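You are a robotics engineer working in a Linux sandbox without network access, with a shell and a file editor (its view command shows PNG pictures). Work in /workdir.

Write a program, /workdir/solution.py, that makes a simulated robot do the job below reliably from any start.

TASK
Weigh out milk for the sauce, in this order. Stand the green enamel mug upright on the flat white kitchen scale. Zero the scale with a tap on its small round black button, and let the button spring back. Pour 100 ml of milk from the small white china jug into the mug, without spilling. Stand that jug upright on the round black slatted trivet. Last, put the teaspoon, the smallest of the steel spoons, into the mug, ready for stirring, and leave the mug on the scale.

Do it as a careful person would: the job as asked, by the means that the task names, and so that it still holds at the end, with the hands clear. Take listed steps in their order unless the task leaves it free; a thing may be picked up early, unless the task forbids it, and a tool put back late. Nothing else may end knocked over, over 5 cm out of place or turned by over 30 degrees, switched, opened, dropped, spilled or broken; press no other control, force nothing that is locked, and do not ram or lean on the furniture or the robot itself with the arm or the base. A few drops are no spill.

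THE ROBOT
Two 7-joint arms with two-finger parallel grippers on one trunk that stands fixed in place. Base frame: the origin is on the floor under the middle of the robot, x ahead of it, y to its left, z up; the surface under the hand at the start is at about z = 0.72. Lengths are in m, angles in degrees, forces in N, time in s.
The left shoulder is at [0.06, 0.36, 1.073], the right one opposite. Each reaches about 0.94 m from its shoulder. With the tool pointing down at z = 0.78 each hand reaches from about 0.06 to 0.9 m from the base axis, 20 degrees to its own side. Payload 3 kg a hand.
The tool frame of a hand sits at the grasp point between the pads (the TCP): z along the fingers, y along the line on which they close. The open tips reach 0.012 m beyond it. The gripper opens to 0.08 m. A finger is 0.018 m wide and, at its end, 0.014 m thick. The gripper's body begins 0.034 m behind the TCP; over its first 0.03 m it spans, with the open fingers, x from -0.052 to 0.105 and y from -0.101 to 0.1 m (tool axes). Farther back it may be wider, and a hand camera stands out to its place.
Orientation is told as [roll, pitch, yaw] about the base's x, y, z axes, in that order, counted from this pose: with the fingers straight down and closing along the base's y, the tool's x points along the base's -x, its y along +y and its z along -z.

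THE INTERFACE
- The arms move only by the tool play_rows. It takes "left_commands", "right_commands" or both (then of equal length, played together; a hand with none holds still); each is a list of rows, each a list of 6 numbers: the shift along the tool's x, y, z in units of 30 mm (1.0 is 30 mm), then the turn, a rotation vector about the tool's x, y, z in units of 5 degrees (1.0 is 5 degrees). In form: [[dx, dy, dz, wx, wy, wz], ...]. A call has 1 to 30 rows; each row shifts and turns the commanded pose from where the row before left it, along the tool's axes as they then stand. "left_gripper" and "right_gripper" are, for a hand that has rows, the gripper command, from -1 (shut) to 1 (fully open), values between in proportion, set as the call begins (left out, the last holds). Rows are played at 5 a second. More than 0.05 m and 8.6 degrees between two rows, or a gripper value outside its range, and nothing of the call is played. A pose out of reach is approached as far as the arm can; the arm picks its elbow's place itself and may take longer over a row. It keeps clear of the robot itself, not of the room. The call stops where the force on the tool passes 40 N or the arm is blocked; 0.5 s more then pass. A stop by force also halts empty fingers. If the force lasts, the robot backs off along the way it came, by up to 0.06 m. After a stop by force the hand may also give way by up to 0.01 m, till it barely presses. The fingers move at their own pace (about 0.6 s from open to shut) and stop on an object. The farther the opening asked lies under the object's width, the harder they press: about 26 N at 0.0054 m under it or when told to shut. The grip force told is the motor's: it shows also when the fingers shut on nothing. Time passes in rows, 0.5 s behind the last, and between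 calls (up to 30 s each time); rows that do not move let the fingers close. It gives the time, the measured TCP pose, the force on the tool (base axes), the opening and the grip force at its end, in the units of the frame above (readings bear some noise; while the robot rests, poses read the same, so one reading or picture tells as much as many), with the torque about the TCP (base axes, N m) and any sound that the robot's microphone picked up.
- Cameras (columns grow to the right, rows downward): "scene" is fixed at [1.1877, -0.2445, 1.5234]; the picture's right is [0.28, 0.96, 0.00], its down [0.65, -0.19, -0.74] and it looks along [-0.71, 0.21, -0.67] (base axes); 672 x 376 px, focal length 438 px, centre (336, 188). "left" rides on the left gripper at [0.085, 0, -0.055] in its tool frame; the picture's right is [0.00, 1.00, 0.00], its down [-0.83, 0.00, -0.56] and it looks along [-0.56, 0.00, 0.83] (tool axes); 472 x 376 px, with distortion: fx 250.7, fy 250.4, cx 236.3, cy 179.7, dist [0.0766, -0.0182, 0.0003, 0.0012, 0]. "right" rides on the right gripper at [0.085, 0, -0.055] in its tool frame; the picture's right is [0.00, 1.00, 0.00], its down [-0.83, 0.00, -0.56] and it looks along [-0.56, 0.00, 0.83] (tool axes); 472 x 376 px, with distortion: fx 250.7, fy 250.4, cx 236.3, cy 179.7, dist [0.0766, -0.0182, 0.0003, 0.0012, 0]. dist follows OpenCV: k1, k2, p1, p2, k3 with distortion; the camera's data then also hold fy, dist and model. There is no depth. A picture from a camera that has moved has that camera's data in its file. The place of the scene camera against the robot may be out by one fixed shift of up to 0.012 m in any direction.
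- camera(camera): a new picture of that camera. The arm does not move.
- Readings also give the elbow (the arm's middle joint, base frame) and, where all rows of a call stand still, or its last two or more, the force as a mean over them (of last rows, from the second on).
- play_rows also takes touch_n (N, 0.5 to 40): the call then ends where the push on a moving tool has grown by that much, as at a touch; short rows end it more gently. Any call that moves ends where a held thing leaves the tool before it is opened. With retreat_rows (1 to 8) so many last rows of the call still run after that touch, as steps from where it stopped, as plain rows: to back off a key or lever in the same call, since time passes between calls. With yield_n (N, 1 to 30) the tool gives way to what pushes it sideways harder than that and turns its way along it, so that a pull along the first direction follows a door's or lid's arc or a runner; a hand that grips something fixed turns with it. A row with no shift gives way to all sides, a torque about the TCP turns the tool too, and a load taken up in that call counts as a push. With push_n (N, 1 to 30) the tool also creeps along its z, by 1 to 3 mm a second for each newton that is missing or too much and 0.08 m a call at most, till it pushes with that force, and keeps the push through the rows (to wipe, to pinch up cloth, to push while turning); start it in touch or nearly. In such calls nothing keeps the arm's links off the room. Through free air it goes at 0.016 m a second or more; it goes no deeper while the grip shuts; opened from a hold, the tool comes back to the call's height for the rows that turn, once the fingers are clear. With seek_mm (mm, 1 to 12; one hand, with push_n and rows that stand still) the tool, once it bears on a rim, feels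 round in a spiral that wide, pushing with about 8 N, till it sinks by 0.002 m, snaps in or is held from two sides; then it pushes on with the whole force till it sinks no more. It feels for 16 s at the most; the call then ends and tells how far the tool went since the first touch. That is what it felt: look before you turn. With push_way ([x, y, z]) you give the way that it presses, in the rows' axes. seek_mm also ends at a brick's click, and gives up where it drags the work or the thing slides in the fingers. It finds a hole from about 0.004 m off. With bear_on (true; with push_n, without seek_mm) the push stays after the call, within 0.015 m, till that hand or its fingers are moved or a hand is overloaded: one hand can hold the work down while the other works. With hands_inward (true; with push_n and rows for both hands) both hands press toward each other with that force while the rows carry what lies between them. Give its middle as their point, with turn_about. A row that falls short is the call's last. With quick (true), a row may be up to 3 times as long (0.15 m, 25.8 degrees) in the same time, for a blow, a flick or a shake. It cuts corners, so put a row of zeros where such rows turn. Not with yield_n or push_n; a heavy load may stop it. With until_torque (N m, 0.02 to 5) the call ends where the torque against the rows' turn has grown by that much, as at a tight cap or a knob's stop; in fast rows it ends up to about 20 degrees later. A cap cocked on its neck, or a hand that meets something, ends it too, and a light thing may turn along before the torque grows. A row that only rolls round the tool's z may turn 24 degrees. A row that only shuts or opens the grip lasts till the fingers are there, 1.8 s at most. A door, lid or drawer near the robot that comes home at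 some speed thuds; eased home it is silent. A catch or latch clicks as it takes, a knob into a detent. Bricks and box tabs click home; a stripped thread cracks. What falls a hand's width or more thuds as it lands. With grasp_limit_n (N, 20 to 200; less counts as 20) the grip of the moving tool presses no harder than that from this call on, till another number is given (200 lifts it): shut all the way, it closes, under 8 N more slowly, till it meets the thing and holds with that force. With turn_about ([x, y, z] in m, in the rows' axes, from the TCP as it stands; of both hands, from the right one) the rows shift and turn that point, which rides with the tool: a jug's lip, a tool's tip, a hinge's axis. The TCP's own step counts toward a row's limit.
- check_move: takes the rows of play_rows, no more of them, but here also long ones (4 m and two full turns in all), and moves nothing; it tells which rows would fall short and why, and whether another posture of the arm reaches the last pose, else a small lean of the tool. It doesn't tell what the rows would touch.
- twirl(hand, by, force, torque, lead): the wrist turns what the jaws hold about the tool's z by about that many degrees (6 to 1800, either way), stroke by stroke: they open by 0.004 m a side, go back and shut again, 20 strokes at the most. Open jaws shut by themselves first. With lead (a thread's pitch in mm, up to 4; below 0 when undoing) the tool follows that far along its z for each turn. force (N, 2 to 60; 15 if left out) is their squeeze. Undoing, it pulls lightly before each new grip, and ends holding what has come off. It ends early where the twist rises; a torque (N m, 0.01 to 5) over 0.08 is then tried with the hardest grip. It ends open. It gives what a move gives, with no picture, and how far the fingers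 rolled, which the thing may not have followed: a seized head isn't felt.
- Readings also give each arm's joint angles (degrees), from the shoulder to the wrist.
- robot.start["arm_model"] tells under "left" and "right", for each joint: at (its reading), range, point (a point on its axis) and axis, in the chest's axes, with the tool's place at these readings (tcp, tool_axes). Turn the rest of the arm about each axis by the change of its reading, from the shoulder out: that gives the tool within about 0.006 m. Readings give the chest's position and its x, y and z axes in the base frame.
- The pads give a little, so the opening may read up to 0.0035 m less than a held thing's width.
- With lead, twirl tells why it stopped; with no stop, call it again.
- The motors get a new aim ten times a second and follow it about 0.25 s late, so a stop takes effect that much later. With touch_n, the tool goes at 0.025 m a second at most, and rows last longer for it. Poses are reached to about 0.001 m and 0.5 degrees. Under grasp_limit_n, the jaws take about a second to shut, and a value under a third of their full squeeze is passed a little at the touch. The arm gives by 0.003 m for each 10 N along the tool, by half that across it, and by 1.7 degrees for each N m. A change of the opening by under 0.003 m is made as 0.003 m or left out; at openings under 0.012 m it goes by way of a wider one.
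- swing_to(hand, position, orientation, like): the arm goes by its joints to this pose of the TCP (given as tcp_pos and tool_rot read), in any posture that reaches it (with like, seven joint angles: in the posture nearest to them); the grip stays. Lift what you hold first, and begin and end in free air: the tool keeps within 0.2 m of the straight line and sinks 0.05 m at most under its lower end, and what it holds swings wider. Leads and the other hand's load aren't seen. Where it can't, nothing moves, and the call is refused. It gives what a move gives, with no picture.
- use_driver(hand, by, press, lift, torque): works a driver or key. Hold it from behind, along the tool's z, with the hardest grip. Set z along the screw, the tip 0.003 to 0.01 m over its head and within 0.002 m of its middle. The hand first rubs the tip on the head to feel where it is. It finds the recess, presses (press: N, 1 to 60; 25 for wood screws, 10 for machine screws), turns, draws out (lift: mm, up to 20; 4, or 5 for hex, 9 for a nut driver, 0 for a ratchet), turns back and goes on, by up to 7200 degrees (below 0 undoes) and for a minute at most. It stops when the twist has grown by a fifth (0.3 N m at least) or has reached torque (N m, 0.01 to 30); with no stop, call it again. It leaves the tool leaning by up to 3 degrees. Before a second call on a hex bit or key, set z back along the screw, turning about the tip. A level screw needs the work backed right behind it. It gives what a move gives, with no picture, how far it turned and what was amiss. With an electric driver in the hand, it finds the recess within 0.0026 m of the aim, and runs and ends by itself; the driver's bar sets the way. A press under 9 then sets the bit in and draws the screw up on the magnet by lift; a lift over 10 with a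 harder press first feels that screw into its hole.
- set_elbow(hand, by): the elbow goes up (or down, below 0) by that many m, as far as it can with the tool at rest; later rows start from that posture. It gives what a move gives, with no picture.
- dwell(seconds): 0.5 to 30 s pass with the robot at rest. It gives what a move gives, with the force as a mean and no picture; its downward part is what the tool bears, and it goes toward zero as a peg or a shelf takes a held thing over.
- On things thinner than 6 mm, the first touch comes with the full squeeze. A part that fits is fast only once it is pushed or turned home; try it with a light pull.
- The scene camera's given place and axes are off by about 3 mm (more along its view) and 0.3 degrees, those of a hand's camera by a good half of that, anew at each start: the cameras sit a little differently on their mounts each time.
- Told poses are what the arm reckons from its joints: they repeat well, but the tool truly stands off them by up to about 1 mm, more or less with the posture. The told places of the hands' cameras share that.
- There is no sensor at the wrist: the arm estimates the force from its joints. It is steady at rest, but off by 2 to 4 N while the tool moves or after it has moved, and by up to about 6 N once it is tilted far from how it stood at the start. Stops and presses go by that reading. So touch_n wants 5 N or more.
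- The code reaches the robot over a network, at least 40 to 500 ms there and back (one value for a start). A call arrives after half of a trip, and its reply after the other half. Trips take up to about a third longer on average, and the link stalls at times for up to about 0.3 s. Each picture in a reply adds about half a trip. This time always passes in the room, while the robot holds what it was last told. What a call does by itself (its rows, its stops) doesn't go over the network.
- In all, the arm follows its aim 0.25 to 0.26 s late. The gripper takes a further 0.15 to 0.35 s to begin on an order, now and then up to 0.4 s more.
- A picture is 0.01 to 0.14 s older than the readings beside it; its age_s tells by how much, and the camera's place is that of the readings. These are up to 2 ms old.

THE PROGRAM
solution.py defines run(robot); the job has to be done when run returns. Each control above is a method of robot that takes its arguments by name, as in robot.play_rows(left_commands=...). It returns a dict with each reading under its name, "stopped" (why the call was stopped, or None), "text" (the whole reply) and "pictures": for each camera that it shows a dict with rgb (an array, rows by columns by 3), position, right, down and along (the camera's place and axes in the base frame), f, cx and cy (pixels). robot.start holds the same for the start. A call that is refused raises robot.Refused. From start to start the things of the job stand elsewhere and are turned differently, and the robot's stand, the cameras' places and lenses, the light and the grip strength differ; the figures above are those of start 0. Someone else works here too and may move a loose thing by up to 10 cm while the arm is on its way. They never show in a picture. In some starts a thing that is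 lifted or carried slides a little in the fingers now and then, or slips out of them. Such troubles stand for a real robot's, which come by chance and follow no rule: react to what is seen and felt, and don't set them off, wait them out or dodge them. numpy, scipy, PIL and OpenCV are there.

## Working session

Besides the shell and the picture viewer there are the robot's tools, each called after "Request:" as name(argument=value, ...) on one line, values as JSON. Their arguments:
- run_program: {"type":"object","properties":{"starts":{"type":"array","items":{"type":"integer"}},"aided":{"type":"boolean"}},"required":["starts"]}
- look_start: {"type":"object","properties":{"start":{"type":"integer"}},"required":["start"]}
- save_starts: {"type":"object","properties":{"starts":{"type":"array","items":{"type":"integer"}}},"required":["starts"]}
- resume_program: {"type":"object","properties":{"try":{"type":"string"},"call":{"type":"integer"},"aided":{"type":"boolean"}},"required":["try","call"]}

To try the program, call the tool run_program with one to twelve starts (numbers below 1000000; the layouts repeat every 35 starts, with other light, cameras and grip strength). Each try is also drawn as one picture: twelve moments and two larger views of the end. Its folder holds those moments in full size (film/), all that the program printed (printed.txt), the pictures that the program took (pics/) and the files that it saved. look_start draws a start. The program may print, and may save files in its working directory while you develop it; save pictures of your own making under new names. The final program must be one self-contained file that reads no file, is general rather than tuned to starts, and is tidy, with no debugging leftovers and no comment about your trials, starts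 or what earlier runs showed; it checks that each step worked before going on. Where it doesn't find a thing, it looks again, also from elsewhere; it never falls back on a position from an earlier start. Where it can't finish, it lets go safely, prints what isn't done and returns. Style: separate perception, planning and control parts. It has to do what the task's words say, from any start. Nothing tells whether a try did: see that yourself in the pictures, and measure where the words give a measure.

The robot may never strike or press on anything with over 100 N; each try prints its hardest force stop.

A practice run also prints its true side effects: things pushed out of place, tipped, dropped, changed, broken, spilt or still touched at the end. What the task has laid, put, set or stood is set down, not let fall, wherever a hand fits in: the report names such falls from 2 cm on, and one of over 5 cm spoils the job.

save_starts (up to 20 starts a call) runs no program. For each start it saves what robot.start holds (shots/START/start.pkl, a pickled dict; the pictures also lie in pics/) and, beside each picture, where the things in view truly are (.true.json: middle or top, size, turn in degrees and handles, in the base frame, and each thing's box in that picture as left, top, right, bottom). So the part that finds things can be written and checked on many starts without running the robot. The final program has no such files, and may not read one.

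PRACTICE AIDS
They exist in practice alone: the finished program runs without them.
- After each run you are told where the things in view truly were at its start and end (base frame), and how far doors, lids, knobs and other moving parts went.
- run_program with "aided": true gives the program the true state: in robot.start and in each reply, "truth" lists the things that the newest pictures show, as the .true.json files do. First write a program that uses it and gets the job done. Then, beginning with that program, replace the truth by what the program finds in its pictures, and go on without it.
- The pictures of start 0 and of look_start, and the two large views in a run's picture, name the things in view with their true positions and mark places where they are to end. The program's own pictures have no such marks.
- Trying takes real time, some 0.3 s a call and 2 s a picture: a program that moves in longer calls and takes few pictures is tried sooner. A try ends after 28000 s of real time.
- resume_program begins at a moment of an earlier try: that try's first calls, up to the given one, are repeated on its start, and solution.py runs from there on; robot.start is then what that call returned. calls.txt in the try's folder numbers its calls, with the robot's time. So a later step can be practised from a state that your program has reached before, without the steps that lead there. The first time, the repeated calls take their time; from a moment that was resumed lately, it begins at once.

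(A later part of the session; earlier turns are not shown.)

```bash
cd /workdir && cat src/d3_job.py; cat build.sh; cat dev/wrap.py; ls dev; cat dev/lg.sh; cat dev/runlib.py; cat dev/chk.py
```

```text
class Job:
    """The steps of the job, each checked before the next begins."""

    ATTEMPTS = 8
    ENOUGH = MILK_GRAMS - 3
    GRAMS_PER_DEGREE = 5.5  # the most that a degree of tilt lets out
    RUN_ON = 2.0  # s for which milk goes on running at a steady tilt
    CUT_OFF = 0.8  # s from a picture till tilting back has stopped the flow

    def __init__(self, robot):
        self.worker, self.display = Worker(robot), Display()
        self.rig, self.planner, self.scene = self.worker.rig, self.worker.planner, self.worker.scene
        self.things = self.scene.things
        self.tap_force = 7.0
        self.milk = 0
        self.blind_posts = []  # places from which the display could not be read
        self.spoon_given = False
        self.steps = {"stand the mug on the scale": self.stand_mug, "zero the scale": self.zero_scale,
                      "pour 100 ml of milk": self.pour_milk, "stand the jug on the trivet": self.stand_jug,
                      "put the teaspoon into the mug": self.put_spoon, "see that all is in place": self.check_all}

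    def do(self):
        for name, step in list(self.steps.items()):
            self._persist(step)
            del self.steps[name]
            print("Done:", name)

    def _persist(self, step):
        for _ in range(self.ATTEMPTS):
            try:
                self.worker.find_missing()
                return step()
            except Setback as setback:
                print(f"Trying again: {setback}.")
        raise Unfinished("it went wrong too often")

    def clear_hands(self):
        """Set down whatever is still held and take both hands away."""
        for _ in range(3):
            with suppress(Setback, Unfinished):
                self.worker.free_hands()
        if self.worker.load:
            side, _, grip, *_ = self.worker.load
            self.rig.move(side, at_height(self.rig.aims[side], TABLE), speed=0.025, touch_n=8)
            self.worker.release(None, grip.opening)
        for side in SIDES:
            self.worker.park(side)

    def _weigh(self):
        """Read the scale from above, and see that the mug is where it was."""
        for view in self.worker.views_of(to_world(self.things["scale"], [-0.02, 0, 0.03])):
            self.worker.confirm("scale", view)
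            self.worker.confirm("mug", view)
            self.scene.carver.add(view, self.things)
            grams = self.display.read(view, self.things["scale"])
            if grams is not None:
                return grams
        raise Setback("the scale's display cannot be read")

    def _weigh_mug(self, distance=0.018, angle=35):
        """Stand the mug on the scale, unless it is that near its place there, and read the scale."""
        goals = mug_goals(self.things["scale"], self.planner.shoulders)
        if self.worker.load or not any(near(self.things["mug"], goal.poses[-1], distance, angle) for goal in goals):
            self.worker.stand_on("scale", "mug", goals)
        return self._weigh()

    def stand_mug(self):
        if self._weigh_mug() < 20:
            raise Setback("the scale does not bear the mug")

    def zero_scale(self):
        self._weigh_mug()
        relief, planned = self.scene.relief(), self.things["scale"]
        plan = self.worker.enter(sorted((plan for side in SIDES for plan in self.planner.tap(side, planned, relief)),
                                        key=lambda plan: plan.cost))
        side, touch = plan.side, compose(invert(planned), plan.path[-1])
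        self.rig.move(side, raised(plan.path[-1], HOVER), opening=0)
        view = self.worker.view(side)
        self.worker.confirm("scale", view)
        self.worker.recheck("mug", [view])
        if self.rig.move(side, raised(compose(self.things["scale"], touch), 0.007), speed=0.025, touch_n=8):
            self.rig.tap(side, 0.018, self.tap_force)
        self.rig.move(side, raised(self.rig.aims[side], HOVER - 0.01), speed=0.1)
        if abs(self._weigh()) > 1:
            self.tap_force = min(self.tap_force + 4, 24)
            raise Setback("the scale does not show zero")

    def pour_milk(self):
        def goals(side, hold):
            arm = self.planner.arms[side]
            far = arm.stretch(make_pose(self.things["trivet"][:3] + 0.15 * UP)) > Planner.MAX_STRETCH
            return [goal._replace(cost=goal.cost + 3 * far) for goal in pour_goals(self.things["mug"], hold, arm.shoulder)]

        def posts(pour):
            return [plan for plan in self.planner.watch(pour, self.things["scale"], self.things["mug"])
                    if all(np.linalg.norm(plan.path[-1][:3] - blind[:3]) > 0.04 for blind in self.blind_posts)]

        self.worker.free_hands()
        self.milk = self._weigh_mug()
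        if self.milk < self.ENOUGH:
            pour = self.worker.bring("jug", goals, suits=lambda plan: self.worker.holds_well() and posts(plan))
            while self.milk < self.ENOUGH:
                post = self.worker.enter(posts(pour))
                try:
                    self.rig.move(post.side, *post.path[1:], speed=0.12, opening=FULL_OPENING)
                    if not self._pour_watched(pour.choice.poses[0], post.side):
                        self.blind_posts.append(post.path[-1])
                finally:
                    self.rig.move(post.side, *post.path[1::-1], speed=0.12)
                    self.worker.park(post.side)

    def _pour_watched(self, ready, observer):
        """Pour till the scale shows enough, and right the jug; tell whether the scale could be read."""
        if not self._read_milk(observer):
            return False
        tilt = POUR_TILTS[0]
        try:
            while self.milk < self.ENOUGH:
                for tilt in self._tilts(observer, tilt):
                    self._tilt_jug(ready[5], tilt, 12)
                    if not self.worker.holds_well():
                        raise Setback("the jug has slid in the fingers")
                tilt = max(tilt - 10, POUR_TILTS[0])
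                self._tilt_jug(ready[5], tilt, 30)
                self.rig.wait(1.5)
                if not self._read_milk(observer):
                    return False
            return True
        finally:
            if self.worker.load:
                self._tilt_jug(ready[5], POUR_TILTS[0], 30)
                self.worker.move_load(compose(ready, self.worker.load.hold), spin=20)

    def _tilts(self, observer, tilt):
        """The tilts to go through, in steps that shrink as the scale nears the mark."""
        readings = [(self.rig.time(), self.milk)]
        while tilt <= MAX_TILT:
            yield tilt
            if not (self._read_milk(observer) or self._read_milk(observer)):
                return
            readings.append((self.rig.time(), self.milk))
            seconds, grams = np.subtract(readings[-1], readings[-2])
            rate = max(0.0, grams / seconds)
            if self.milk + rate * self.CUT_OFF >= MILK_GRAMS - 1.5:
                return
            step = 0.7 * (MILK_GRAMS - self.milk - rate * self.RUN_ON) / self.GRAMS_PER_DEGREE
            tilt += np.clip(step, 0.5 if rate == 0 else 0, 3)
        raise Unfinished("the jug has run dry")

    def _tilt_jug(self, yaw, tilt, spin):
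        side, _, _, hold, *_ = self.worker.load
        now = compose(self.rig.aims[side], invert(hold))[4]
        tilts = [step for step in POUR_TILTS if min(now, tilt) + 3 < step < max(now, tilt) - 3][::1 if tilt > now else -1]
        path = [compose(pour_pose(self.things["mug"], yaw, step, hold), hold) for step in tilts + [tilt]]
        self.worker.move_load(*path, speed=0.06, spin=spin)

    def _read_milk(self, observer):
        """See that the mug is in place and update the weight of the milk; tell whether it was legible."""
        view = self.worker.view(observer)
        if self.scene.in_place("mug", view) is False:
            self.scene.missing.append("mug")
            raise Setback("the mug is not under the jug")
        grams = self.display.read(view, self.things["scale"])
        if grams is None or not -3 <= grams - self.milk <= 35:
            return False
        self.milk = grams
        return True

    def stand_jug(self):
        trivet = self.things["trivet"]
        if self.worker.load or flat_distance(self.things["jug"], trivet) > TRIVET_RADIUS - 0.04:
            self.worker.stand_on("trivet", "jug", trivet_goals(trivet))

    def put_spoon(self):
        self.worker.free_hands()
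        self._weigh_mug(0.07, 180)
        if not self.spoon_given:
            plan = self.worker.bring("spoon", lambda side, hold: spoon_goals(self.things["mug"], hold))
            self.worker.recheck("mug", self.worker.both_views(plan.side))
            rest = plan.choice.poses[-1]
            self.rig.move(plan.side, compose(rest, self.worker.load.hold), speed=0.025, touch_n=6)
            if self.rig.pose(plan.side)[2] > compose(rest, self.worker.load.hold)[2] + 0.035:
                self.worker.move_load(compose(plan.choice.poses[0], self.worker.load.hold))
                raise Setback("the spoon did not go into the mug")
            self.worker.release(rest, 0.024)
            self.spoon_given = True
        if self._weigh() < self.milk + 5:
            self.spoon_given = False
            self.scene.missing.append("spoon")
            raise Setback("the scale does not bear the spoon")

    def check_all(self):
        self.worker.free_hands()
        self.stand_jug()
        view = next(self.worker.views_of(self.things["jug"][:3] + 0.05 * UP))
        self.worker.recheck("trivet", [view])
        self.worker.confirm("jug", view)


def run(robot):
    job = Job(robot)
    try:
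        job.do()
    except (Unfinished, robot.Refused) as reason:
        print(f"Stopped: {reason}. Not done: {'; '.join(job.steps)}.")
    finally:
        job.clear_hands()
#!/bin/bash
# build.sh dev | final
cd /workdir
if [ "$1" = dev ]; then cat src/*.py dev/truthlib.py dev/wrap.py > solution.py; else cat src/*.py > solution.py; fi
python -c "import ast;ast.parse(open('solution.py').read())" && wc -l solution.py


# ---------------------------------------------------------------- development logging
import pickle, time as _time, traceback, builtins
np.set_printoptions(precision=4, suppress=True, linewidth=250)
MAXCALLS = 520
Job.ATTEMPTS = 5
_LOG, _META, _S = [], [], {"n": 0, "truth": {}, "t": 0, "tag": ""}


def log(*a):
    _LOG.append(f"[{_S['n']:3d} {_S['t']:6.1f}] " + " ".join(str(x) for x in a))


def print(*a):
    log("PRINT", *a)
    if not str(a[0]).startswith("Done"):
        builtins.print(f"[{_S['n']}]", *a)


def _true(kind):
    t = _S["truth"].get(TRUE_NAMES[kind])
    if t is None:
        return None
    try:
        return true_jug(t) if kind == "jug" and t.get("tilt", 0) > 0.5 and "handles" in t else true_pose(_S["truth"], kind)
    except Exception:
        return None


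def _err(kind, pose):
    t = _true(kind)
    if t is None or pose is None:
        return "notruth"
    return f"err {((pose[:3] - t[:3]) * 1000).round(1)} {wrap(pose[3:] - t[3:]).round(1)} tilt {_S['truth'][TRUE_NAMES[kind]].get('tilt')}"


_call0 = Rig._call
def _call(self, control, **k):
    _S["n"] += 1
    if _S["n"] == MAXCALLS:
        raise Unfinished("DEV call cap")
    try:
        r = _call0(self, control, **k)
    except Exception as e:
        log(control, "REFUSED", str(e)[:300])
        raise
    _S["t"] = self.readings["t"]
    side = k.get("hand") or k.get("camera") or ("left" if "left_commands" in k else "right")
    if control == "camera":
        _S["truth"] = {}
        for t in r.get("truth") or []:
            if "centre" in t or t["name"] not in _S["truth"]:
                _S["truth"][t["name"]] = t
        _META.append({"n": _S["n"], "side": side, "pic": {a: b for a, b in r["pictures"][side].items() if a != "rgb"},
                      "pose": self.pose(side), "width": self.width(side), "truth": _S["truth"],
                      "poses": {s: self.pose(s) for s in SIDES}, "joints": {s: self.joints(s) for s in SIDES},
                      "things": dict(_S["job"].things) if "job" in _S else {}, "load": _S["job"].worker.load and tuple(map(lambda x: tuple(x) if isinstance(x, Grip) else x, _S["job"].worker.load))})
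        log("camera", side)
    else:
        extra = {a: b for a, b in k.items() if "commands" not in a and a not in ("position", "orientation", "like", "hand")}
        log(control, side, len(k.get(side + "_commands", [])), extra, "->", self.pose(side).round(4).tolist(), "w", self.width(side), "g", self.readings[side + "_grasp_force"],
            "F", self.readings[side + "_force"], "q", np.degrees(self.joints(side)).round().astype(int).tolist(),
            ("STOP " + str(r["stopped"])[:150]) if r["stopped"] else "", *[f"{a}={r[a]}" for a in r if "sound" in a and r[a]])
    return r
Rig._call = _call

_move0 = Rig.move
def _move(self, side, *poses, **k):
    ok = _move0(self, side, *poses, **k)
    if not ok:
        log("  move short", (self.pose(side) - poses[-1]).round(4))
    return ok
Rig.move = _move

_adopt0 = Scene._adopt
def _adopt(self, kind, s, bar):
    log("  SEE", kind, round(float(s.score), 2), None if s.pose is None else s.pose.round(4), _err(kind, s.pose))
    return _adopt0(self, kind, s, bar)
Scene._adopt = _adopt

_hold0 = fit_hold
def fit_hold(kind, view, hand, hold, margin):
    s = _hold0(kind, view, hand, hold, margin)
    log("  HOLD", kind, round(float(s.score), 2), s.pose.round(4), _err(kind, compose(hand, invert(s.pose))))
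    return s

_inpl0 = Scene.in_place
def _inpl(self, kind, view):
    r = _inpl0(self, kind, view)
    log("  INPLACE", kind, r, np.round(glimpse(kind, view, self.things[kind]), 2), _err(kind, self.things[kind]))
    return r
Scene.in_place = _inpl

_read0 = Display.read
def _read(self, view, scale):
    g = _read0(self, view, scale)
    log("  READ", g)
    return g
Display.read = _read

_enter0 = Worker.enter
def _enter(self, plans):
    p = _enter0(self, plans)
    log("  PLAN", p.side, round(p.cost, 1), "of", len(plans), p.choice.hand.round(3) if isinstance(p.choice, Grip) else "", np.degrees(p.joints[0]).round())
    return p
Worker.enter = _enter

_init0 = Job.__init__
def _init(self, robot):
    _S["job"] = self
    _init0(self, robot)
Job.__init__ = _init

_run0 = run
def run(robot):
    t0 = _time.process_time()
    try:
        _run0(robot)
    except Exception:
        builtins.print(traceback.format_exc()[-1500:]); log(traceback.format_exc())
    finally:
        builtins.print("left:", list(_S["job"].steps), "milk", _S["job"].milk, "t", _S["t"], "calls", _S["n"], "cpu", round(_time.process_time() - t0))
        open("log.txt", "w").write("\n".join(_LOG) + "\n")
        pickle.dump(_META, open("meta.pkl", "wb"))
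am.py
base.py
chk.py
data.py
e1.py
e2.py
e3.py
e4.py
kin.py
lg.sh
lib.py
pk.py
runlib.py
s1.py
sheet.py
sub.py
t_aside.py
t_base.py
t_bea.py
t_col.py
t_disp.py
t_fp.py
t_gl.py
t_hand.py
t_hit.py
t_hold.py
t_inp.py
t_lens.py
t_m.py
t_ocr.py
t_ocr2.py
t_ov.py
t_plan.py
t_rel.py
t_search.py
t_shape.py
t_shape2.py
t_show.py
t_sp.py
t_two.py
tr.py
truthlib.py
wrap.py
#!/bin/bash
# lg.sh run from to [pattern]
awk -v a=$2 -v b=$3 '{n=substr($0,2,3)+0; if(n>=a&&n<=b)print}' /workdir/runs/$1/log.txt | grep -v "\] camera" | grep -E "${4:-.}" | sed -E 's/ +/ /g; s/play_rows/P/; s/the commanded pose is now the measured one//' | cut -c1-${W:-190}
import pickle, sys, cv2, glob
from lib import load
_main=__name__=='__main__'; ns=load('abcd'); globals().update(ns)
from sheet import sheet
np.set_printoptions(precision=4,suppress=True,linewidth=220)
def metas(run):
    M=pickle.load(open(f'/workdir/runs/{run}/meta.pkl','rb'))
    files=[f for f in sorted(glob.glob(f'/workdir/runs/{run}/pics/*.png'),key=lambda f:int(f.split('/')[-1].split('_')[0])) if not f.split('/')[-1].startswith('000')]
    files=files[len(files)-len(M):]
    for m,f in zip(M,files):
        assert m['side'] in f,(m['n'],f); m['file']=f
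    return {m['n']:m for m in M}
def rview(run,m):
    rgb=cv2.imread(m['file'])[...,::-1]
    return View(dict(m['pic'],rgb=rgb),m['pose'],m['width'])
def label(im,t):
    im=np.ascontiguousarray(im); cv2.putText(im,str(t),(4,16),0,0.55,(0,0,255),2); return im
def warp(view,scale,res=0.0003):
    u,v=np.meshgrid(np.arange(-0.036,0.036,res),np.arange(-0.016,0.016,res))
    return view.sample(view.rgb,to_world(scale,SCALE_DISPLAY+np.dstack([-v,-u,0*u])))[...,::-1].astype(np.uint8)
if _main:
    ims=[]
    for a in sys.argv[2:]:
        run,nums=a.split(':'); M=metas(run)
        for n in nums.split(','):
            kinds=n.lstrip('0123456789'); n=int(n[:len(n)-len(kinds)]); m=M[n]; v=rview(run,m); th=[]
            if 'h' in kinds and m['load']: th.append((m['load'][1],compose(m['pose'],invert(m['load'][3]))))
            for c,k in zip('mjsct',('mug','jug','spoon','scale','trivet')):
                if c in kinds: th.append((k,m['things'][k]))
            ims.append(label(drawn(v,th,1) if kinds else v.rgb[...,::-1].astype(np.uint8),f'{run[-7:]} {n}'))
    sheet(ims,int(sys.argv[1]),'/workdir/view/a.png')

import re
def states_from_log(run):
    out={}; cur={}
    for l in open(f'/workdir/runs/{run}/log.txt'):
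        m=re.match(r'\[ *(\d+) +[\d.]+\] (play_rows|swing_to) (left|right) .*-> (\[[^\]]*\]).* q (\[[^\]]*\])',l)
        if m: cur[m[3]]=(np.array(eval(m[4])),np.radians(eval(m[5])))
        m=re.match(r'\[ *(\d+) ',l)
        if m: out[int(m[1])]=dict(cur)
    return out
_st=pickle.load(open('/workdir/shots/0/start.pkl','rb'))
ARMS={s:Arm(_st['arm_model'][s],np.array(_st['chest position']),np.array(_st['chest axes'])) for s in SIDES}
def masked(run,m,S):
    v=rview(run,m); o=other_side(m['side']); S=S[m['n']]
    v.hide({m['load'][1]:compose(S[m['load'][0]][0],invert(m['load'][3]))} if m['load'] else {},
           zip(ARMS[o].spheres(S[o][1][None])[0],ARM_RADII) if o in S else ())
    return v
"""Short digest of runs: low scores, large errors, stops, slides."""
import sys,re,glob,numpy as np
for pat in sys.argv[1:]:
  for d in sorted(glob.glob(f'/workdir/runs/{pat}*'),key=lambda d:(d.split('_start')[0],int(d.split('_start')[1]))):
    try: L=open(d+'/log.txt').read().splitlines()
    except OSError: print(d,'no log'); continue
    out=[]; reads=[]; hold=None; grips=[]
    for l in L:
        m=re.match(r'\[ *(\d+) +([\d.]+)\] +(.*)',l)
        if not m: continue
        n,t=int(m[1]),m[3]
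        if t.startswith('SEE'):
            k,sc=t.split()[1],float(t.split()[2]); e=re.search(r'err \[([^\]]*)\] \[([^\]]*)\]',t)
            err=np.hypot(*map(float,e[1].split()[:2])) if e else 0; a=abs(float(e[2].split()[2])) if e and k!='trivet' else 0
            if sc<{'mug':.44,'jug':.6,'spoon':.6,'scale':.62,'trivet':.62}[k] or err>7 or a>8: out.append(f'{n}:see {k} {sc} {err:.0f}mm {a:.0f}d')
        elif t.startswith('HOLD'):
            h=re.search(r'\[([^\]]*)\]',t)[1]; k=t.split()[1]
            sc=float(t.split()[2])
            if hold and hold[0]==k and hold[1]!=h and n-hold[2]<12 and sc>{'mug':.36,'jug':.45,'spoon':.5}[k]:
                dd=np.array(h.split(),float)-np.array(hold[1].split(),float); out+=[f'{n}:slid {k} {1000*np.linalg.norm(dd[:3]):.0f}mm {np.abs((dd[3:]+180)%360-180).max():.0f}d']*bool(np.linalg.norm(dd[:3])>0.0007)
            if sc>{'mug':.36,'jug':.45,'spoon':.5}[k] or not hold or hold[0]!=k: hold=(k,h,n)
            else: hold=(k,hold[1],n)
        elif t.startswith('READ'):
            reads.append(t.split()[1])
        elif t.startswith('INPLACE'):
            v=re.search(r'\[([^\]]*)\]',t)[1].split()
            if t.split()[2]=='False' or (t.split()[2]=='True' and (float(v[0])<0.42 or float(v[0])-float(v[1])<0.03)): out.append(f'{n}:inpl {t.split()[1]} {t.split()[2]} {"/".join(v)}')
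        elif 'REFUSED' in t: out.append(f'{n}:refused')
        elif 'STOP' in t and 'touch_n' not in t: out.append(f'{n}:STOP {t.split("STOP")[1][:60]}')
        elif 'sound' in t: out.append(f'{n}:{t[t.index("sound"):][:50]}')
        elif t.startswith('move short') and 'touch_n' not in prev: out.append(f'{n}:short {t[11:60]}')
        elif t.startswith('PLAN') and float(t.split()[2])>9: out.append(f'{n}:cost {t.split()[2]}')
        prev=t
    r=[x for i,x in enumerate(reads) if i==0 or x!=reads[i-1]]
    print(d.split('/')[-1],'READ',','.join(r),'|','; '.join(out))
```

```bash
cd /workdir && W=260 dev/lg.sh 013_start60 170 200; ls runs/013_start60 runs/013_start60/film
```

```text
[170 265.3] swing_to right 0 {} -> [0.3607, -0.4503, 1.1296, 20.1, 14.0, -0.1] w 0.0801 g 0.1 F [-0.5, 1.8, 0.9] q [-7, -32, -15, 138, 7, 92, -17] 
[170 265.3] PRINT Done: pour 100 ml of milk
[171 266.2] P left 1 {} -> [0.6406, 0.1989, 0.9246, -0.1, -0.4, -159.6] w 0.0611 g 37.0 F [1.2, -0.2, -3.4] q [-40, 37, 61, 112, -40, 55, -119] 
[172 266.2] HOLD jug 0.64 [-0.0011 -0. 0.0871 -0. -0.6886 0. ] err [-2.8 -0.9 -0.8] [-0.1 1.3 0.4] tilt 1
[173 271.5] P left 22 {} -> [0.4774, -0.0685, 0.9261, 0.1, -0.3, -159.8] w 0.0611 g 37.0 F [2.7, 1.6, -0.6] q [-12, 37, 63, 114, -40, 55, -88] 
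[174 271.5] HOLD jug 0.82 [-0.0011 -0. 0.0871 -0. -0.6886 0. ] err [-1.8 -0.5 -0.3] [0.1 1.4 0.2] tilt 1
[175 276.9] P left 22 {} -> [0.3147, -0.3362, 0.9264, 0.0, -0.3, -159.9] w 0.0611 g 37.0 F [3.1, 1.2, -2.1] q [37, 56, 52, 73, -44, 70, -70] 
[176 276.9] HOLD jug 0.93 [-0.0011 -0. 0.0871 -0. -0.6886 0. ] err [-1.5 -0.1 -1. ] [0. 1.4 0.1] tilt 1
[177 280.2] P left 12 {} -> [0.3143, -0.336, 0.8495, 0.1, -0.3, -159.9] w 0.0611 g 36.8 F [1.8, 0.9, -1.3] q [38, 62, 49, 74, -48, 64, -69] 
[178 280.2] HOLD jug 0.91 [-0.0011 -0. 0.0871 -0. -0.6886 0. ] err [-1.9 -0. -0.9] [0.1 1.4 0.1] tilt 1
[179 280.2] INPLACE trivet True [0.9 0.56 0.6 ] err [-2.8 -3.3 0. ] [0. 0. 0.] tilt 0
[180 282.5] P left 5 {'touch_n': 8} -> [0.3138, -0.3359, 0.8364, 0.1, -0.3, -159.9] w 0.0611 g 37.1 F [0.7, 1.7, -2.7] q [38, 63, 48, 74, -48, 63, -69] 
[181 285.5] P left 16 {'touch_n': 6} -> [0.3144, -0.336, 0.8247, 0.0, -0.2, -159.9] w 0.0611 g 36.7 F [0.8, 1.2, -1.9] q [38, 64, 48, 74, -48, 63, -69] STOP stopped in row 12 (left hand): the force on the tool changed by as much as was asked; the commanded pos
[181 285.5] move short [-0.0008 0.0003 0.0092 0. -0.2 0.1 ]
[182 287.3] P left 4 {'left_gripper': 1.0} -> [0.3143, -0.3361, 0.8247, 0.0, -0.2, -159.9] w 0.0801 g 0.1 F [0.5, 1.2, 0.8] q [39, 64, 48, 74, -48, 63, -69] 
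[183 290.3] P left 12 {} -> [0.3148, -0.3359, 0.9249, 0.1, -0.2, -159.9] w 0.0801 g 0.0 F [0.2, 1.2, 1.5] q [37, 56, 51, 73, -43, 70, -70] 
[184 290.3] SEE jug 0.88 [ 0.3135 -0.3359 0.738 0. -0. -159.8674] err [-3.1 0.1 0. ] [0. 0. 0.1] tilt 0
[184 290.3] PRINT Done: stand the jug on the trivet
[185 292.5] P left 6 {} -> [0.3145, -0.3348, 1.0004, 0.1, -0.2, -159.9] w 0.0801 g 0.2 F [0.3, 1.4, 0.7] q [37, 51, 53, 70, -40, 77, -72] 
[186 293.8] P left 6 {} -> [0.3106, -0.3267, 1.0279, -5.7, -1.6, -159.7] w 0.0801 g 0.1 F [1.6, 1.6, -1.2] q [41, 53, 53, 60, -37, 89, -75] STOP stopped in row 4 (right hand): the force on the tool passed its limit at 51 N (the readings are from after the stop
[186 293.8] move short [-0.0036 0.0084 -0.1021 -5.7 -1.4 0.2 ]
[187 293.8] swing_to REFUSED it found no way there; nothing moved
[188 295.2] P left 5 {} -> [0.3072, -0.3177, 1.0535, -10.8, -2.6, -159.4] w 0.0801 g 0.0 F [0.3, 2.5, 0.5] q [46, 55, 51, 49, -35, 100, -77] STOP stopped in row 4 (right hand): the force on the tool passed its limit at 52 N (the readings are from after the sto
[188 295.2] move short [ -0.0528 -0.7677 -0.0765 9.2 -16.6 -159.4 ]
[189 297.2] P left 4 {} -> [0.3051, -0.3183, 1.1134, -10.0, -2.6, -158.9] w 0.0801 g 0.0 F [-11.9, 33.6, -14.4] q [58, 59, 46, 26, -35, 112, -82] 
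[189 297.2] move short [-0.0021 -0.0006 -0.0166 0.8 0. 0.5 ]
[190 297.2] swing_to REFUSED it found no way there; nothing moved
[191 299.0] P left 28 {} -> [0.3044, -0.3178, 1.1225, -9.3, -2.7, -158.9] w 0.0801 g 0.0 F [-0.4, 1.5, 2.2] q [58, 58, 45, 24, -34, 112, -82] 
[191 299.0] move short [ -0.0556 -0.7678 -0.0075 10.7 -16.7 -158.9 ]
[192 300.6] P left 2 {} -> [0.3025, -0.3167, 1.1292, -9.1, -2.3, -158.9] w 0.0801 g 0.1 F [0.9, 0.5, 1.5] q [61, 57, 34, 24, -25, 112, -84] 
[193 304.7] swing_to left 0 {} -> [0.3593, 0.45, 1.1301, -20.0, 13.9, 0.2] w 0.0801 g 0.0 F [2.1, -0.7, 2.6] q [-7, -32, -15, 139, 7, 92, -17] 
[194 307.2] swing_to left 0 {} -> [0.619, 0.1983, 0.9995, 0.2, 24.3, 8.4] w 0.0801 g 0.1 F [1.5, -0.1, 2.7] q [-2, 24, 18, 95, 2, 84, 24] 
[194 307.2] PLAN left 0.6 of 12 [-4. 25. 20. 95. 2. 84. 24.]
[195 308.8] P left 5 {'left_gripper': 1.0} -> [0.6199, 0.1991, 0.9013, 0.1, 24.3, 8.4] w 0.0801 g 0.1 F [0.7, 0.7, 3.9] q [-1, 31, 17, 99, 1, 73, 23] 
[196 308.8] SEE scale 0.89 [ 0.6265 0.1965 0.72 0. -0. 0.2365] err [1.5 1.5 0. ] [0. 0. 0.2] tilt 0
[196 308.8] SEE mug 0.6 [ 0.6398 0.1994 0.738 0. -0. 119.0868] err [-0.2 2.3 0. ] [ 0. 0. -0.9] tilt 0
[196 308.8] READ None
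[197 311.1] P left 6 {} -> [0.6203, 0.1994, 1.0013, 0.1, 24.2, 8.4] w 0.0801 g 0.1 F [0.1, -0.6, 1.5] q [-2, 24, 17, 94, 2, 84, 23] 
[198 312.3] swing_to left 0 {} -> [0.6179, 0.2035, 1.0, 0.1, 24.1, 28.6] w 0.0801 g 0.0 F [-0.7, -0.5, 2.3] q [-5, 21, 18, 100, 9, 78, 38] 
[198 312.3] PLAN left 0.9 of 8 [ -6. 21. 19. 100. 9. 78. 38.]
[199 313.9] P left 5 {'left_gripper': 1.0} -> [0.6183, 0.2033, 0.9016, 0.1, 24.2, 28.5] w 0.0801 g 0.1 F [0.2, -0.1, 3.0] q [-4, 29, 17, 104, 8, 67, 36] 
[200 313.9] SEE scale 0.88 [ 0.6263 0.1971 0.72 0. -0. 0.2874] err [1.3 2.1 0. ] [0. 0. 0.3] tilt 0
[200 313.9] SEE mug 0.59 [ 0.6394 0.1998 0.738 0. -0. 118.9022] err [-0.6 2.6 0. ] [ 0. 0. -1.1] tilt 0
[200 313.9] READ 104
runs/013_start60:
calls.txt
film
film.png
log.txt
meta.pkl
pics
printed.txt
solution.py

runs/013_start60/film:
00_0s.png
01_51s.png
02_79s.png
03_98s.png
04_117s.png
05_141s.png
06_185s.png
07_220s.png
08_259s.png
09_309s.png
10_402s.png
11_453s.png
```

```bash
cd /workdir && W=240 dev/lg.sh 013_start41 85 150
```

```text
[ 85 187.0] P right 4 {'right_gripper': -1.0} -> [0.4132, 0.0663, 0.8066, -0.1, 0.1, 86.0] w 0.0609 g 29.1 F [-0.5, 1.6, 0.5] q [-1, 42, 49, 122, -52, 40, -2] 
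[ 86 187.0] HOLD jug 0.78 [-0.0003 0. 0.0841 -0. -0.1263 0. ] err [ 0.1 -0.2 2.5] [-0.1 0.2 -0. ] tilt 0
[ 87 188.9] P right 4 {} -> [0.413, 0.0663, 0.82, -0.1, 0.1, 85.9] w 0.0609 g 28.9 F [-0.2, 0.0, -4.5] q [-2, 40, 51, 123, -50, 41, -3] 
[ 88 188.9] HOLD jug 0.88 [-0.0003 0. 0.0841 -0. -0.1263 0. ] err [-0.1 -0.2 2.9] [-0.1 0.2 -0.1] tilt 0
[ 89 192.5] P right 16 {} -> [0.4133, 0.0662, 0.8579, 0.1, 0.2, 86.0] w 0.0 g 23.3 F [-0.8, 0.0, -0.5] q [-6, 37, 57, 124, -46, 45, -5] STOP stopped in row 6 (right hand): the held thing left the tool; 
[ 89 192.5] move short [ 0.0007 -0.0015 -0.0686 0.1 0.2 -0.037 ]
[ 90 194.2] dwell right 0 {'seconds': 1.0} -> [0.4131, 0.0661, 0.8577, 0.1, 0.3, 86.0] w 0.0 g 22.3 F [-1.1, 0.0, -0.4] q [-6, 37, 57, 124, -46, 45, -5] 
[ 92 196.5] P right 4 {'right_gripper': 1.0} -> [0.4132, 0.0661, 0.8577, 0.1, 0.3, 86.0] w 0.0799 g 0.1 F [-1.0, 0.0, -0.4] q [-6, 37, 57, 124, -46, 45, -5] 
[ 93 199.5] P right 12 {} -> [0.4135, 0.0668, 0.9582, 0.1, 0.2, 86.0] w 0.0799 g 0.1 F [-0.9, 0.3, -0.4] q [-18, 28, 72, 123, -33, 53, -13] 
[ 93 199.5] PRINT Trying again: the jug slipped out.
[ 94 201.1] P right 4 {} -> [0.4135, 0.0664, 1.0003, 0.1, 0.3, 85.9] w 0.0799 g 0.1 F [-0.7, 0.3, 0.3] q [-23, 24, 78, 121, -28, 57, -16] 
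[ 95 204.6] swing_to right 0 {} -> [0.3595, -0.4503, 1.1303, 20.0, 13.9, 0.0] w 0.0799 g 0.1 F [-1.0, 0.2, -0.8] q [-7, -32, -15, 139, 7, 92, -17] 
[ 96 208.0] swing_to left 0 {} -> [0.4156, 0.0637, 1.0004, 0.0, 24.2, -39.8] w 0.0799 g 0.0 F [-0.3, -0.9, 0.1] q [-33, 18, 77, 121, -14, 80, 13] 
[ 96 208.0] PLAN left 0.3 of 12 [-33. 18. 77. 121. -14. 81. 13.]
[ 97 209.4] P left 4 {'left_gripper': 1.0} -> [0.4143, 0.0643, 0.9297, 0.0, 24.3, -39.8] w 0.0799 g 0.0 F [0.2, -4.2, 2.2] q [-24, 25, 67, 124, -21, 73, 17] 
[ 98 209.4] SEE jug 0.93 [ 0.4097 0.0716 0.72 0. -0. 97.8891] err [1. 2.1 0.3] [ 0. -1. -0.1] tilt 1
[ 99 211.4] P left 5 {} -> [0.4142, 0.0636, 0.9996, 0.0, 24.2, -39.7] w 0.0799 g 0.0 F [-0.3, -1.0, -0.3] q [-33, 17, 76, 121, -14, 80, 12] 
[100 213.4] swing_to left 0 {} -> [0.6164, 0.1914, 1.0, -0.2, 24.2, -17.1] w 0.0799 g 0.1 F [-0.4, -4.3, 0.2] q [-14, 30, 38, 92, -15, 89, 10] 
[100 213.4] PLAN left 0.3 of 12 [-14. 30. 38. 92. -15. 89. 10.]
[101 215.0] P left 5 {'left_gripper': 1.0} -> [0.6168, 0.1919, 0.9009, 0.3, 24.2, -16.3] w 0.0799 g 0.1 F [-1.2, -3.1, 3.5] q [-12, 36, 34, 97, -18, 78, 13] 
[102 215.0] SEE scale 0.9 [ 0.624 0.1965 0.72 0. -0. 0.2026] err [-1. 1.5 0. ] [0. 0. 0.2] tilt 0
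[102 215.0] SEE mug 0.6 [ 0.634 0.1976 0.738 0. -0. 128.1588] err [-1.1 2. 0. ] [ 0. 0. -0.8] tilt 0
[102 215.0] READ None
[103 217.4] P left 6 {} -> [0.6166, 0.1925, 1.0003, 0.3, 24.2, -16.3] w 0.0799 g 0.1 F [-1.8, -3.4, -0.6] q [-12, 29, 36, 92, -14, 89, 10] 
[104 218.9] swing_to left 0 {} -> [0.6155, 0.2016, 1.0, 0.0, 24.3, 28.5] w 0.0799 g 0.1 F [-1.2, -2.3, 0.4] q [-6, 21, 19, 101, 9, 78, 38] 
[104 218.9] PLAN left 0.9 of 8 [ -6. 21. 19. 101. 9. 78. 38.]
[105 220.6] P left 5 {'left_gripper': 1.0} -> [0.6158, 0.2021, 0.9012, 0.2, 24.1, 27.7] w 0.0799 g 0.0 F [-1.9, -3.2, 0.9] q [-4, 29, 18, 105, 7, 67, 36] 
[106 220.6] SEE scale 0.92 [ 0.6239 0.1955 0.72 0. -0. 0.1912] err [-1.1 0.5 0. ] [0. 0. 0.2] tilt 0
[106 220.6] SEE mug 0.59 [ 0.6339 0.1967 0.738 0. -0. 128.483 ] err [-1.2 1.1 0. ] [ 0. 0. -0.5] tilt 0
[106 220.6] READ 0
[107 223.6] P left 6 {} -> [0.6151, 0.2018, 0.9998, 0.2, 24.1, 27.8] w 0.0799 g 0.0 F [0.2, -2.6, 0.9] q [-5, 21, 18, 101, 9, 78, 38] 
[108 225.9] swing_to left 0 {} -> [0.3596, 0.4502, 1.1296, -20.1, 14.0, 0.2] w 0.0799 g 0.1 F [0.4, -2.5, 0.2] q [-8, -32, -14, 139, 7, 92, -17] 
[109 229.4] swing_to right 0 {} -> [0.4099, 0.0717, 0.9997, 0.0, -0.1, 97.9] w 0.0799 g 0.0 F [-0.5, 0.4, -1.1] q [-24, 28, 80, 121, -32, 59, -24] 
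[109 229.4] PLAN right 1.2 of 11 [0. 0. 0.086 0. 0. 0. ] [-24. 29. 81. 120. -34. 60. -23.]
[110 231.1] P right 5 {'right_gripper': 1.0} -> [0.4095, 0.0715, 0.9063, 0.1, -0.1, 97.9] w 0.0799 g 0.2 F [-2.4, 0.0, -1.0] q [-12, 34, 65, 123, -42, 49, -19] 
[111 231.1] SEE jug 0.92 [ 0.4068 0.0711 0.72 0. -0. 113.6324] err [-2. -0.8 -1.3] [0. 1. 0.6] tilt 1
[111 231.1] PRINT Trying again: the jug is not where it was.
[112 233.3] P right 6 {} -> [0.4092, 0.0715, 1.0003, 0.1, -0.1, 97.8] w 0.0799 g 0.0 F [-1.5, -0.1, 0.3] q [-24, 27, 80, 121, -31, 58, -25] 
[113 236.8] swing_to right 0 {} -> [0.3596, -0.4503, 1.1304, 20.1, 14.1, 0.0] w 0.0799 g 0.0 F [-1.1, 1.2, -0.5] q [-7, -32, -15, 138, 7, 92, -17] 
[114 239.4] swing_to left 0 {} -> [0.6171, 0.1914, 1.0004, -0.1, 24.2, -16.9] w 0.0799 g 0.1 F [-1.9, -2.4, -0.4] q [-14, 30, 38, 92, -15, 89, 10] 
[114 239.4] PLAN left 0.3 of 12 [-14. 30. 38. 92. -15. 89. 10.]
[115 241.0] P left 5 {'left_gripper': 1.0} -> [0.6162, 0.1914, 0.9003, 0.3, 24.3, -16.7] w 0.0799 g 0.0 F [-0.3, -2.7, 3.2] q [-12, 36, 34, 97, -18, 78, 12] 
[116 241.0] SEE scale 0.89 [ 0.624 0.1964 0.72 0. -0. 0.1935] err [-1. 1.4 0. ] [0. 0. 0.2] tilt 0
[116 241.0] SEE mug 0.58 [ 0.634 0.1975 0.738 0. -0. 128.3545] err [-1.1 2. 0. ] [ 0. 0. -0.6] tilt 0
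[116 241.0] READ None
[117 243.4] P left 6 {} -> [0.6157, 0.1918, 0.9997, 0.3, 24.2, -16.7] w 0.0799 g 0.0 F [-1.1, -3.4, -1.4] q [-14, 29, 38, 92, -15, 89, 11] 
[118 244.9] swing_to left 0 {} -> [0.6161, 0.2022, 0.9996, 0.3, 24.3, 28.7] w 0.0799 g 0.1 F [-2.4, -2.7, 0.4] q [-6, 21, 19, 101, 9, 78, 38] 
[118 244.9] PLAN left 0.9 of 8 [ -6. 21. 19. 101. 9. 78. 38.]
[119 246.6] P left 5 {'left_gripper': 1.0} -> [0.6153, 0.2006, 0.9017, -0.3, 24.2, 27.6] w 0.0799 g 0.1 F [-1.2, -1.9, 1.7] q [-4, 28, 18, 105, 8, 67, 36] 
[120 246.6] SEE scale 0.92 [ 0.6236 0.1956 0.72 0. -0. 0.1408] err [-1.4 0.6 0. ] [0. 0. 0.1] tilt 0
[120 246.6] SEE mug 0.58 [ 0.6337 0.1968 0.738 0. -0. 128.3759] err [-1.4 1.3 0. ] [ 0. 0. -0.6] tilt 0
[120 246.6] READ 0
[121 249.9] P left 6 {} -> [0.6149, 0.2011, 1.0009, -0.3, 24.1, 27.7] w 0.0799 g 0.0 F [-1.5, -3.7, -0.2] q [-5, 21, 18, 101, 10, 78, 37] 
[122 252.4] swing_to left 0 {} -> [0.3598, 0.4497, 1.13, -20.2, 14.1, -0.1] w 0.0799 g 0.0 F [-0.3, -1.9, -0.6] q [-7, -32, -15, 138, 7, 92, -17] 
[123 256.0] swing_to right 0 {} -> [0.4071, 0.0712, 1.0001, 0.2, 0.2, 113.4] w 0.0799 g 0.1 F [-0.1, 0.5, -0.6] q [-25, 32, 83, 120, -36, 61, -37] 
[123 256.0] PLAN right 1.1 of 8 [0. 0. 0.086 0. 0. 0. ] [-26. 33. 84. 120. -38. 62. -36.]
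[124 257.6] P right 5 {'right_gripper': 1.0} -> [0.4059, 0.0712, 0.9062, 0.0, 0.1, 113.7] w 0.0799 g 0.1 F [-1.0, -0.7, 0.4] q [-14, 36, 68, 124, -45, 51, -32] 
[125 257.6] SEE jug 0.93 [ 0.4079 0.0694 0.72 0. -0. 132.6024] err [ 0.4 -1. -0.3] [ 0. 1. -0.4] tilt 1
[125 257.6] PRINT Trying again: the jug is not where it was.
[126 259.9] P right 6 {} -> [0.4063, 0.071, 1.0001, -0.3, -0.1, 113.7] w 0.0799 g 0.1 F [-1.3, 0.9, -0.5] q [-25, 31, 83, 121, -36, 60, -38] 
[127 263.5] swing_to right 0 {} -> [0.3604, -0.4498, 1.13, 20.2, 14.2, 0.0] w 0.0799 g 0.0 F [-1.5, 1.9, -0.7] q [-7, -32, -15, 138, 7, 92, -17] 
[128 266.1] swing_to left 0 {} -> [0.6164, 0.1914, 1.0001, 0.3, 24.3, -16.7] w 0.0799 g 0.0 F [-0.6, -3.6, -0.3] q [-14, 30, 38, 92, -15, 89, 11] 
[128 266.1] PLAN left 0.3 of 12 [-14. 30. 38. 92. -15. 89. 10.]
[129 267.8] P left 5 {'left_gripper': 1.0} -> [0.6166, 0.1914, 0.9008, -0.4, 24.2, -16.9] w 0.0799 g 0.0 F [-0.5, -2.8, 1.8] q [-12, 36, 34, 97, -18, 78, 12] 
[130 267.8] SEE scale 0.9 [ 0.624 0.1964 0.72 0. -0. 0.1862] err [-1. 1.4 0. ] [0. 0. 0.2] tilt 0
[130 267.8] SEE mug 0.61 [ 0.6338 0.1975 0.738 0. -0. 128.3567] err [-1.3 2. 0. ] [ 0. 0. -0.6] tilt 0
[130 267.8] READ None
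[131 270.2] P left 6 {} -> [0.6162, 0.1919, 1.0003, -0.4, 24.1, -16.9] w 0.0799 g 0.1 F [-1.6, -4.7, 0.5] q [-14, 29, 38, 92, -14, 89, 10] 
[132 271.8] swing_to left 0 {} -> [0.6152, 0.2018, 1.0006, 0.1, 24.2, 28.6] w 0.0799 g 0.2 F [-1.3, -3.3, -0.8] q [-6, 21, 19, 101, 9, 78, 38] 
[132 271.8] PLAN left 0.9 of 8 [ -6. 21. 19. 101. 9. 78. 38.]
[133 273.4] P left 5 {'left_gripper': 1.0} -> [0.6155, 0.2017, 0.9011, 0.1, 24.3, 27.7] w 0.0799 g 0.1 F [-0.9, -2.1, 3.2] q [-4, 29, 18, 105, 8, 67, 36] 
[134 273.4] SEE scale 0.91 [ 0.6238 0.1955 0.72 0. -0. 0.1579] err [-1.2 0.5 0. ] [0. 0. 0.2] tilt 0
[134 273.4] SEE mug 0.59 [ 0.6336 0.1968 0.738 0. -0. 128.4336] err [-1.4 1.2 0. ] [ 0. 0. -0.6] tilt 0
[134 273.4] READ 0
[135 276.7] P left 6 {} -> [0.6147, 0.2019, 0.9991, 0.1, 24.3, 27.7] w 0.0799 g 0.0 F [0.3, -3.7, -2.4] q [-5, 21, 18, 101, 9, 78, 37] 
[136 279.2] swing_to left 0 {} -> [0.3601, 0.4502, 1.1298, -19.8, 14.1, 0.1] w 0.0799 g 0.0 F [0.8, -3.9, 0.4] q [-7, -32, -15, 139, 7, 92, -17] 
[136 279.2] PRINT Trying again: the arms find no way there.
[137 281.9] swing_to left 0 {} -> [0.6167, 0.1915, 0.9998, -0.1, 24.1, -17.0] w 0.0799 g 0.2 F [0.0, -1.5, 0.6] q [-14, 29, 37, 92, -15, 89, 10] 
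[137 281.9] PLAN left 0.3 of 12 [-14. 30. 38. 92. -15. 89. 10.]
[138 283.6] P left 5 {'left_gripper': 1.0} -> [0.6157, 0.1913, 0.9014, -0.2, 24.1, -16.9] w 0.0799 g 0.1 F [-0.1, -3.7, 1.0] q [-12, 36, 34, 97, -18, 78, 12] 
[139 283.6] SEE scale 0.9 [ 0.6238 0.1965 0.72 0. -0. 0.1702] err [-1.2 1.5 0. ] [0. 0. 0.2] tilt 0
[139 283.6] SEE mug 0.59 [ 0.6338 0.1976 0.738 0. -0. 128.1992] err [-1.2 2. 0. ] [ 0. 0. -0.8] tilt 0
[139 283.6] READ None
[140 286.0] P left 6 {} -> [0.616, 0.1917, 1.0001, 0.0, 24.4, -16.8] w 0.0799 g 0.1 F [-0.9, -2.8, -2.3] q [-13, 29, 37, 92, -14, 89, 10] 
[141 287.5] swing_to left 0 {} -> [0.6151, 0.2017, 1.0004, -0.2, 24.1, 28.3] w 0.0799 g 0.0 F [-2.0, -3.7, -0.5] q [-5, 21, 19, 101, 10, 78, 38] 
[141 287.5] PLAN left 0.9 of 8 [ -6. 21. 19. 101. 9. 78. 38.]
[142 289.1] P left 5 {'left_gripper': 1.0} -> [0.6155, 0.2018, 0.9008, -0.1, 24.4, 28.0] w 0.0799 g 0.0 F [-0.6, -2.2, 2.1] q [-4, 29, 17, 105, 8, 67, 36] 
[143 289.1] SEE scale 0.92 [ 0.6235 0.1956 0.72 0. -0. 0.1959] err [-1.5 0.6 0. ] [0. 0. 0.2] tilt 0
[143 289.1] SEE mug 0.58 [ 0.6336 0.1968 0.738 0. -0. 128.409 ] err [-1.5 1.3 0. ] [ 0. 0. -0.6] tilt 0
[143 289.1] READ 0
[144 292.4] P left 6 {} -> [0.6155, 0.2024, 0.9997, -0.1, 24.3, 28.0] w 0.0799 g 0.1 F [-1.9, -4.7, -0.9] q [-5, 21, 18, 101, 10, 78, 38] 
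[145 294.8] swing_to left 0 {} -> [0.3596, 0.4499, 1.1295, -19.8, 13.8, 0.2] w 0.0799 g 0.1 F [0.0, -4.4, 0.8] q [-8, -32, -14, 139, 7, 92, -17] 
[145 294.8] PRINT Trying again: the arms find no way there.
[145 294.8] PRINT Stopped: it went wrong too often. Not done: pour 100 ml of milk; stand the jug on the trivet; put the teaspoon into the mug; see that all is in place.
```

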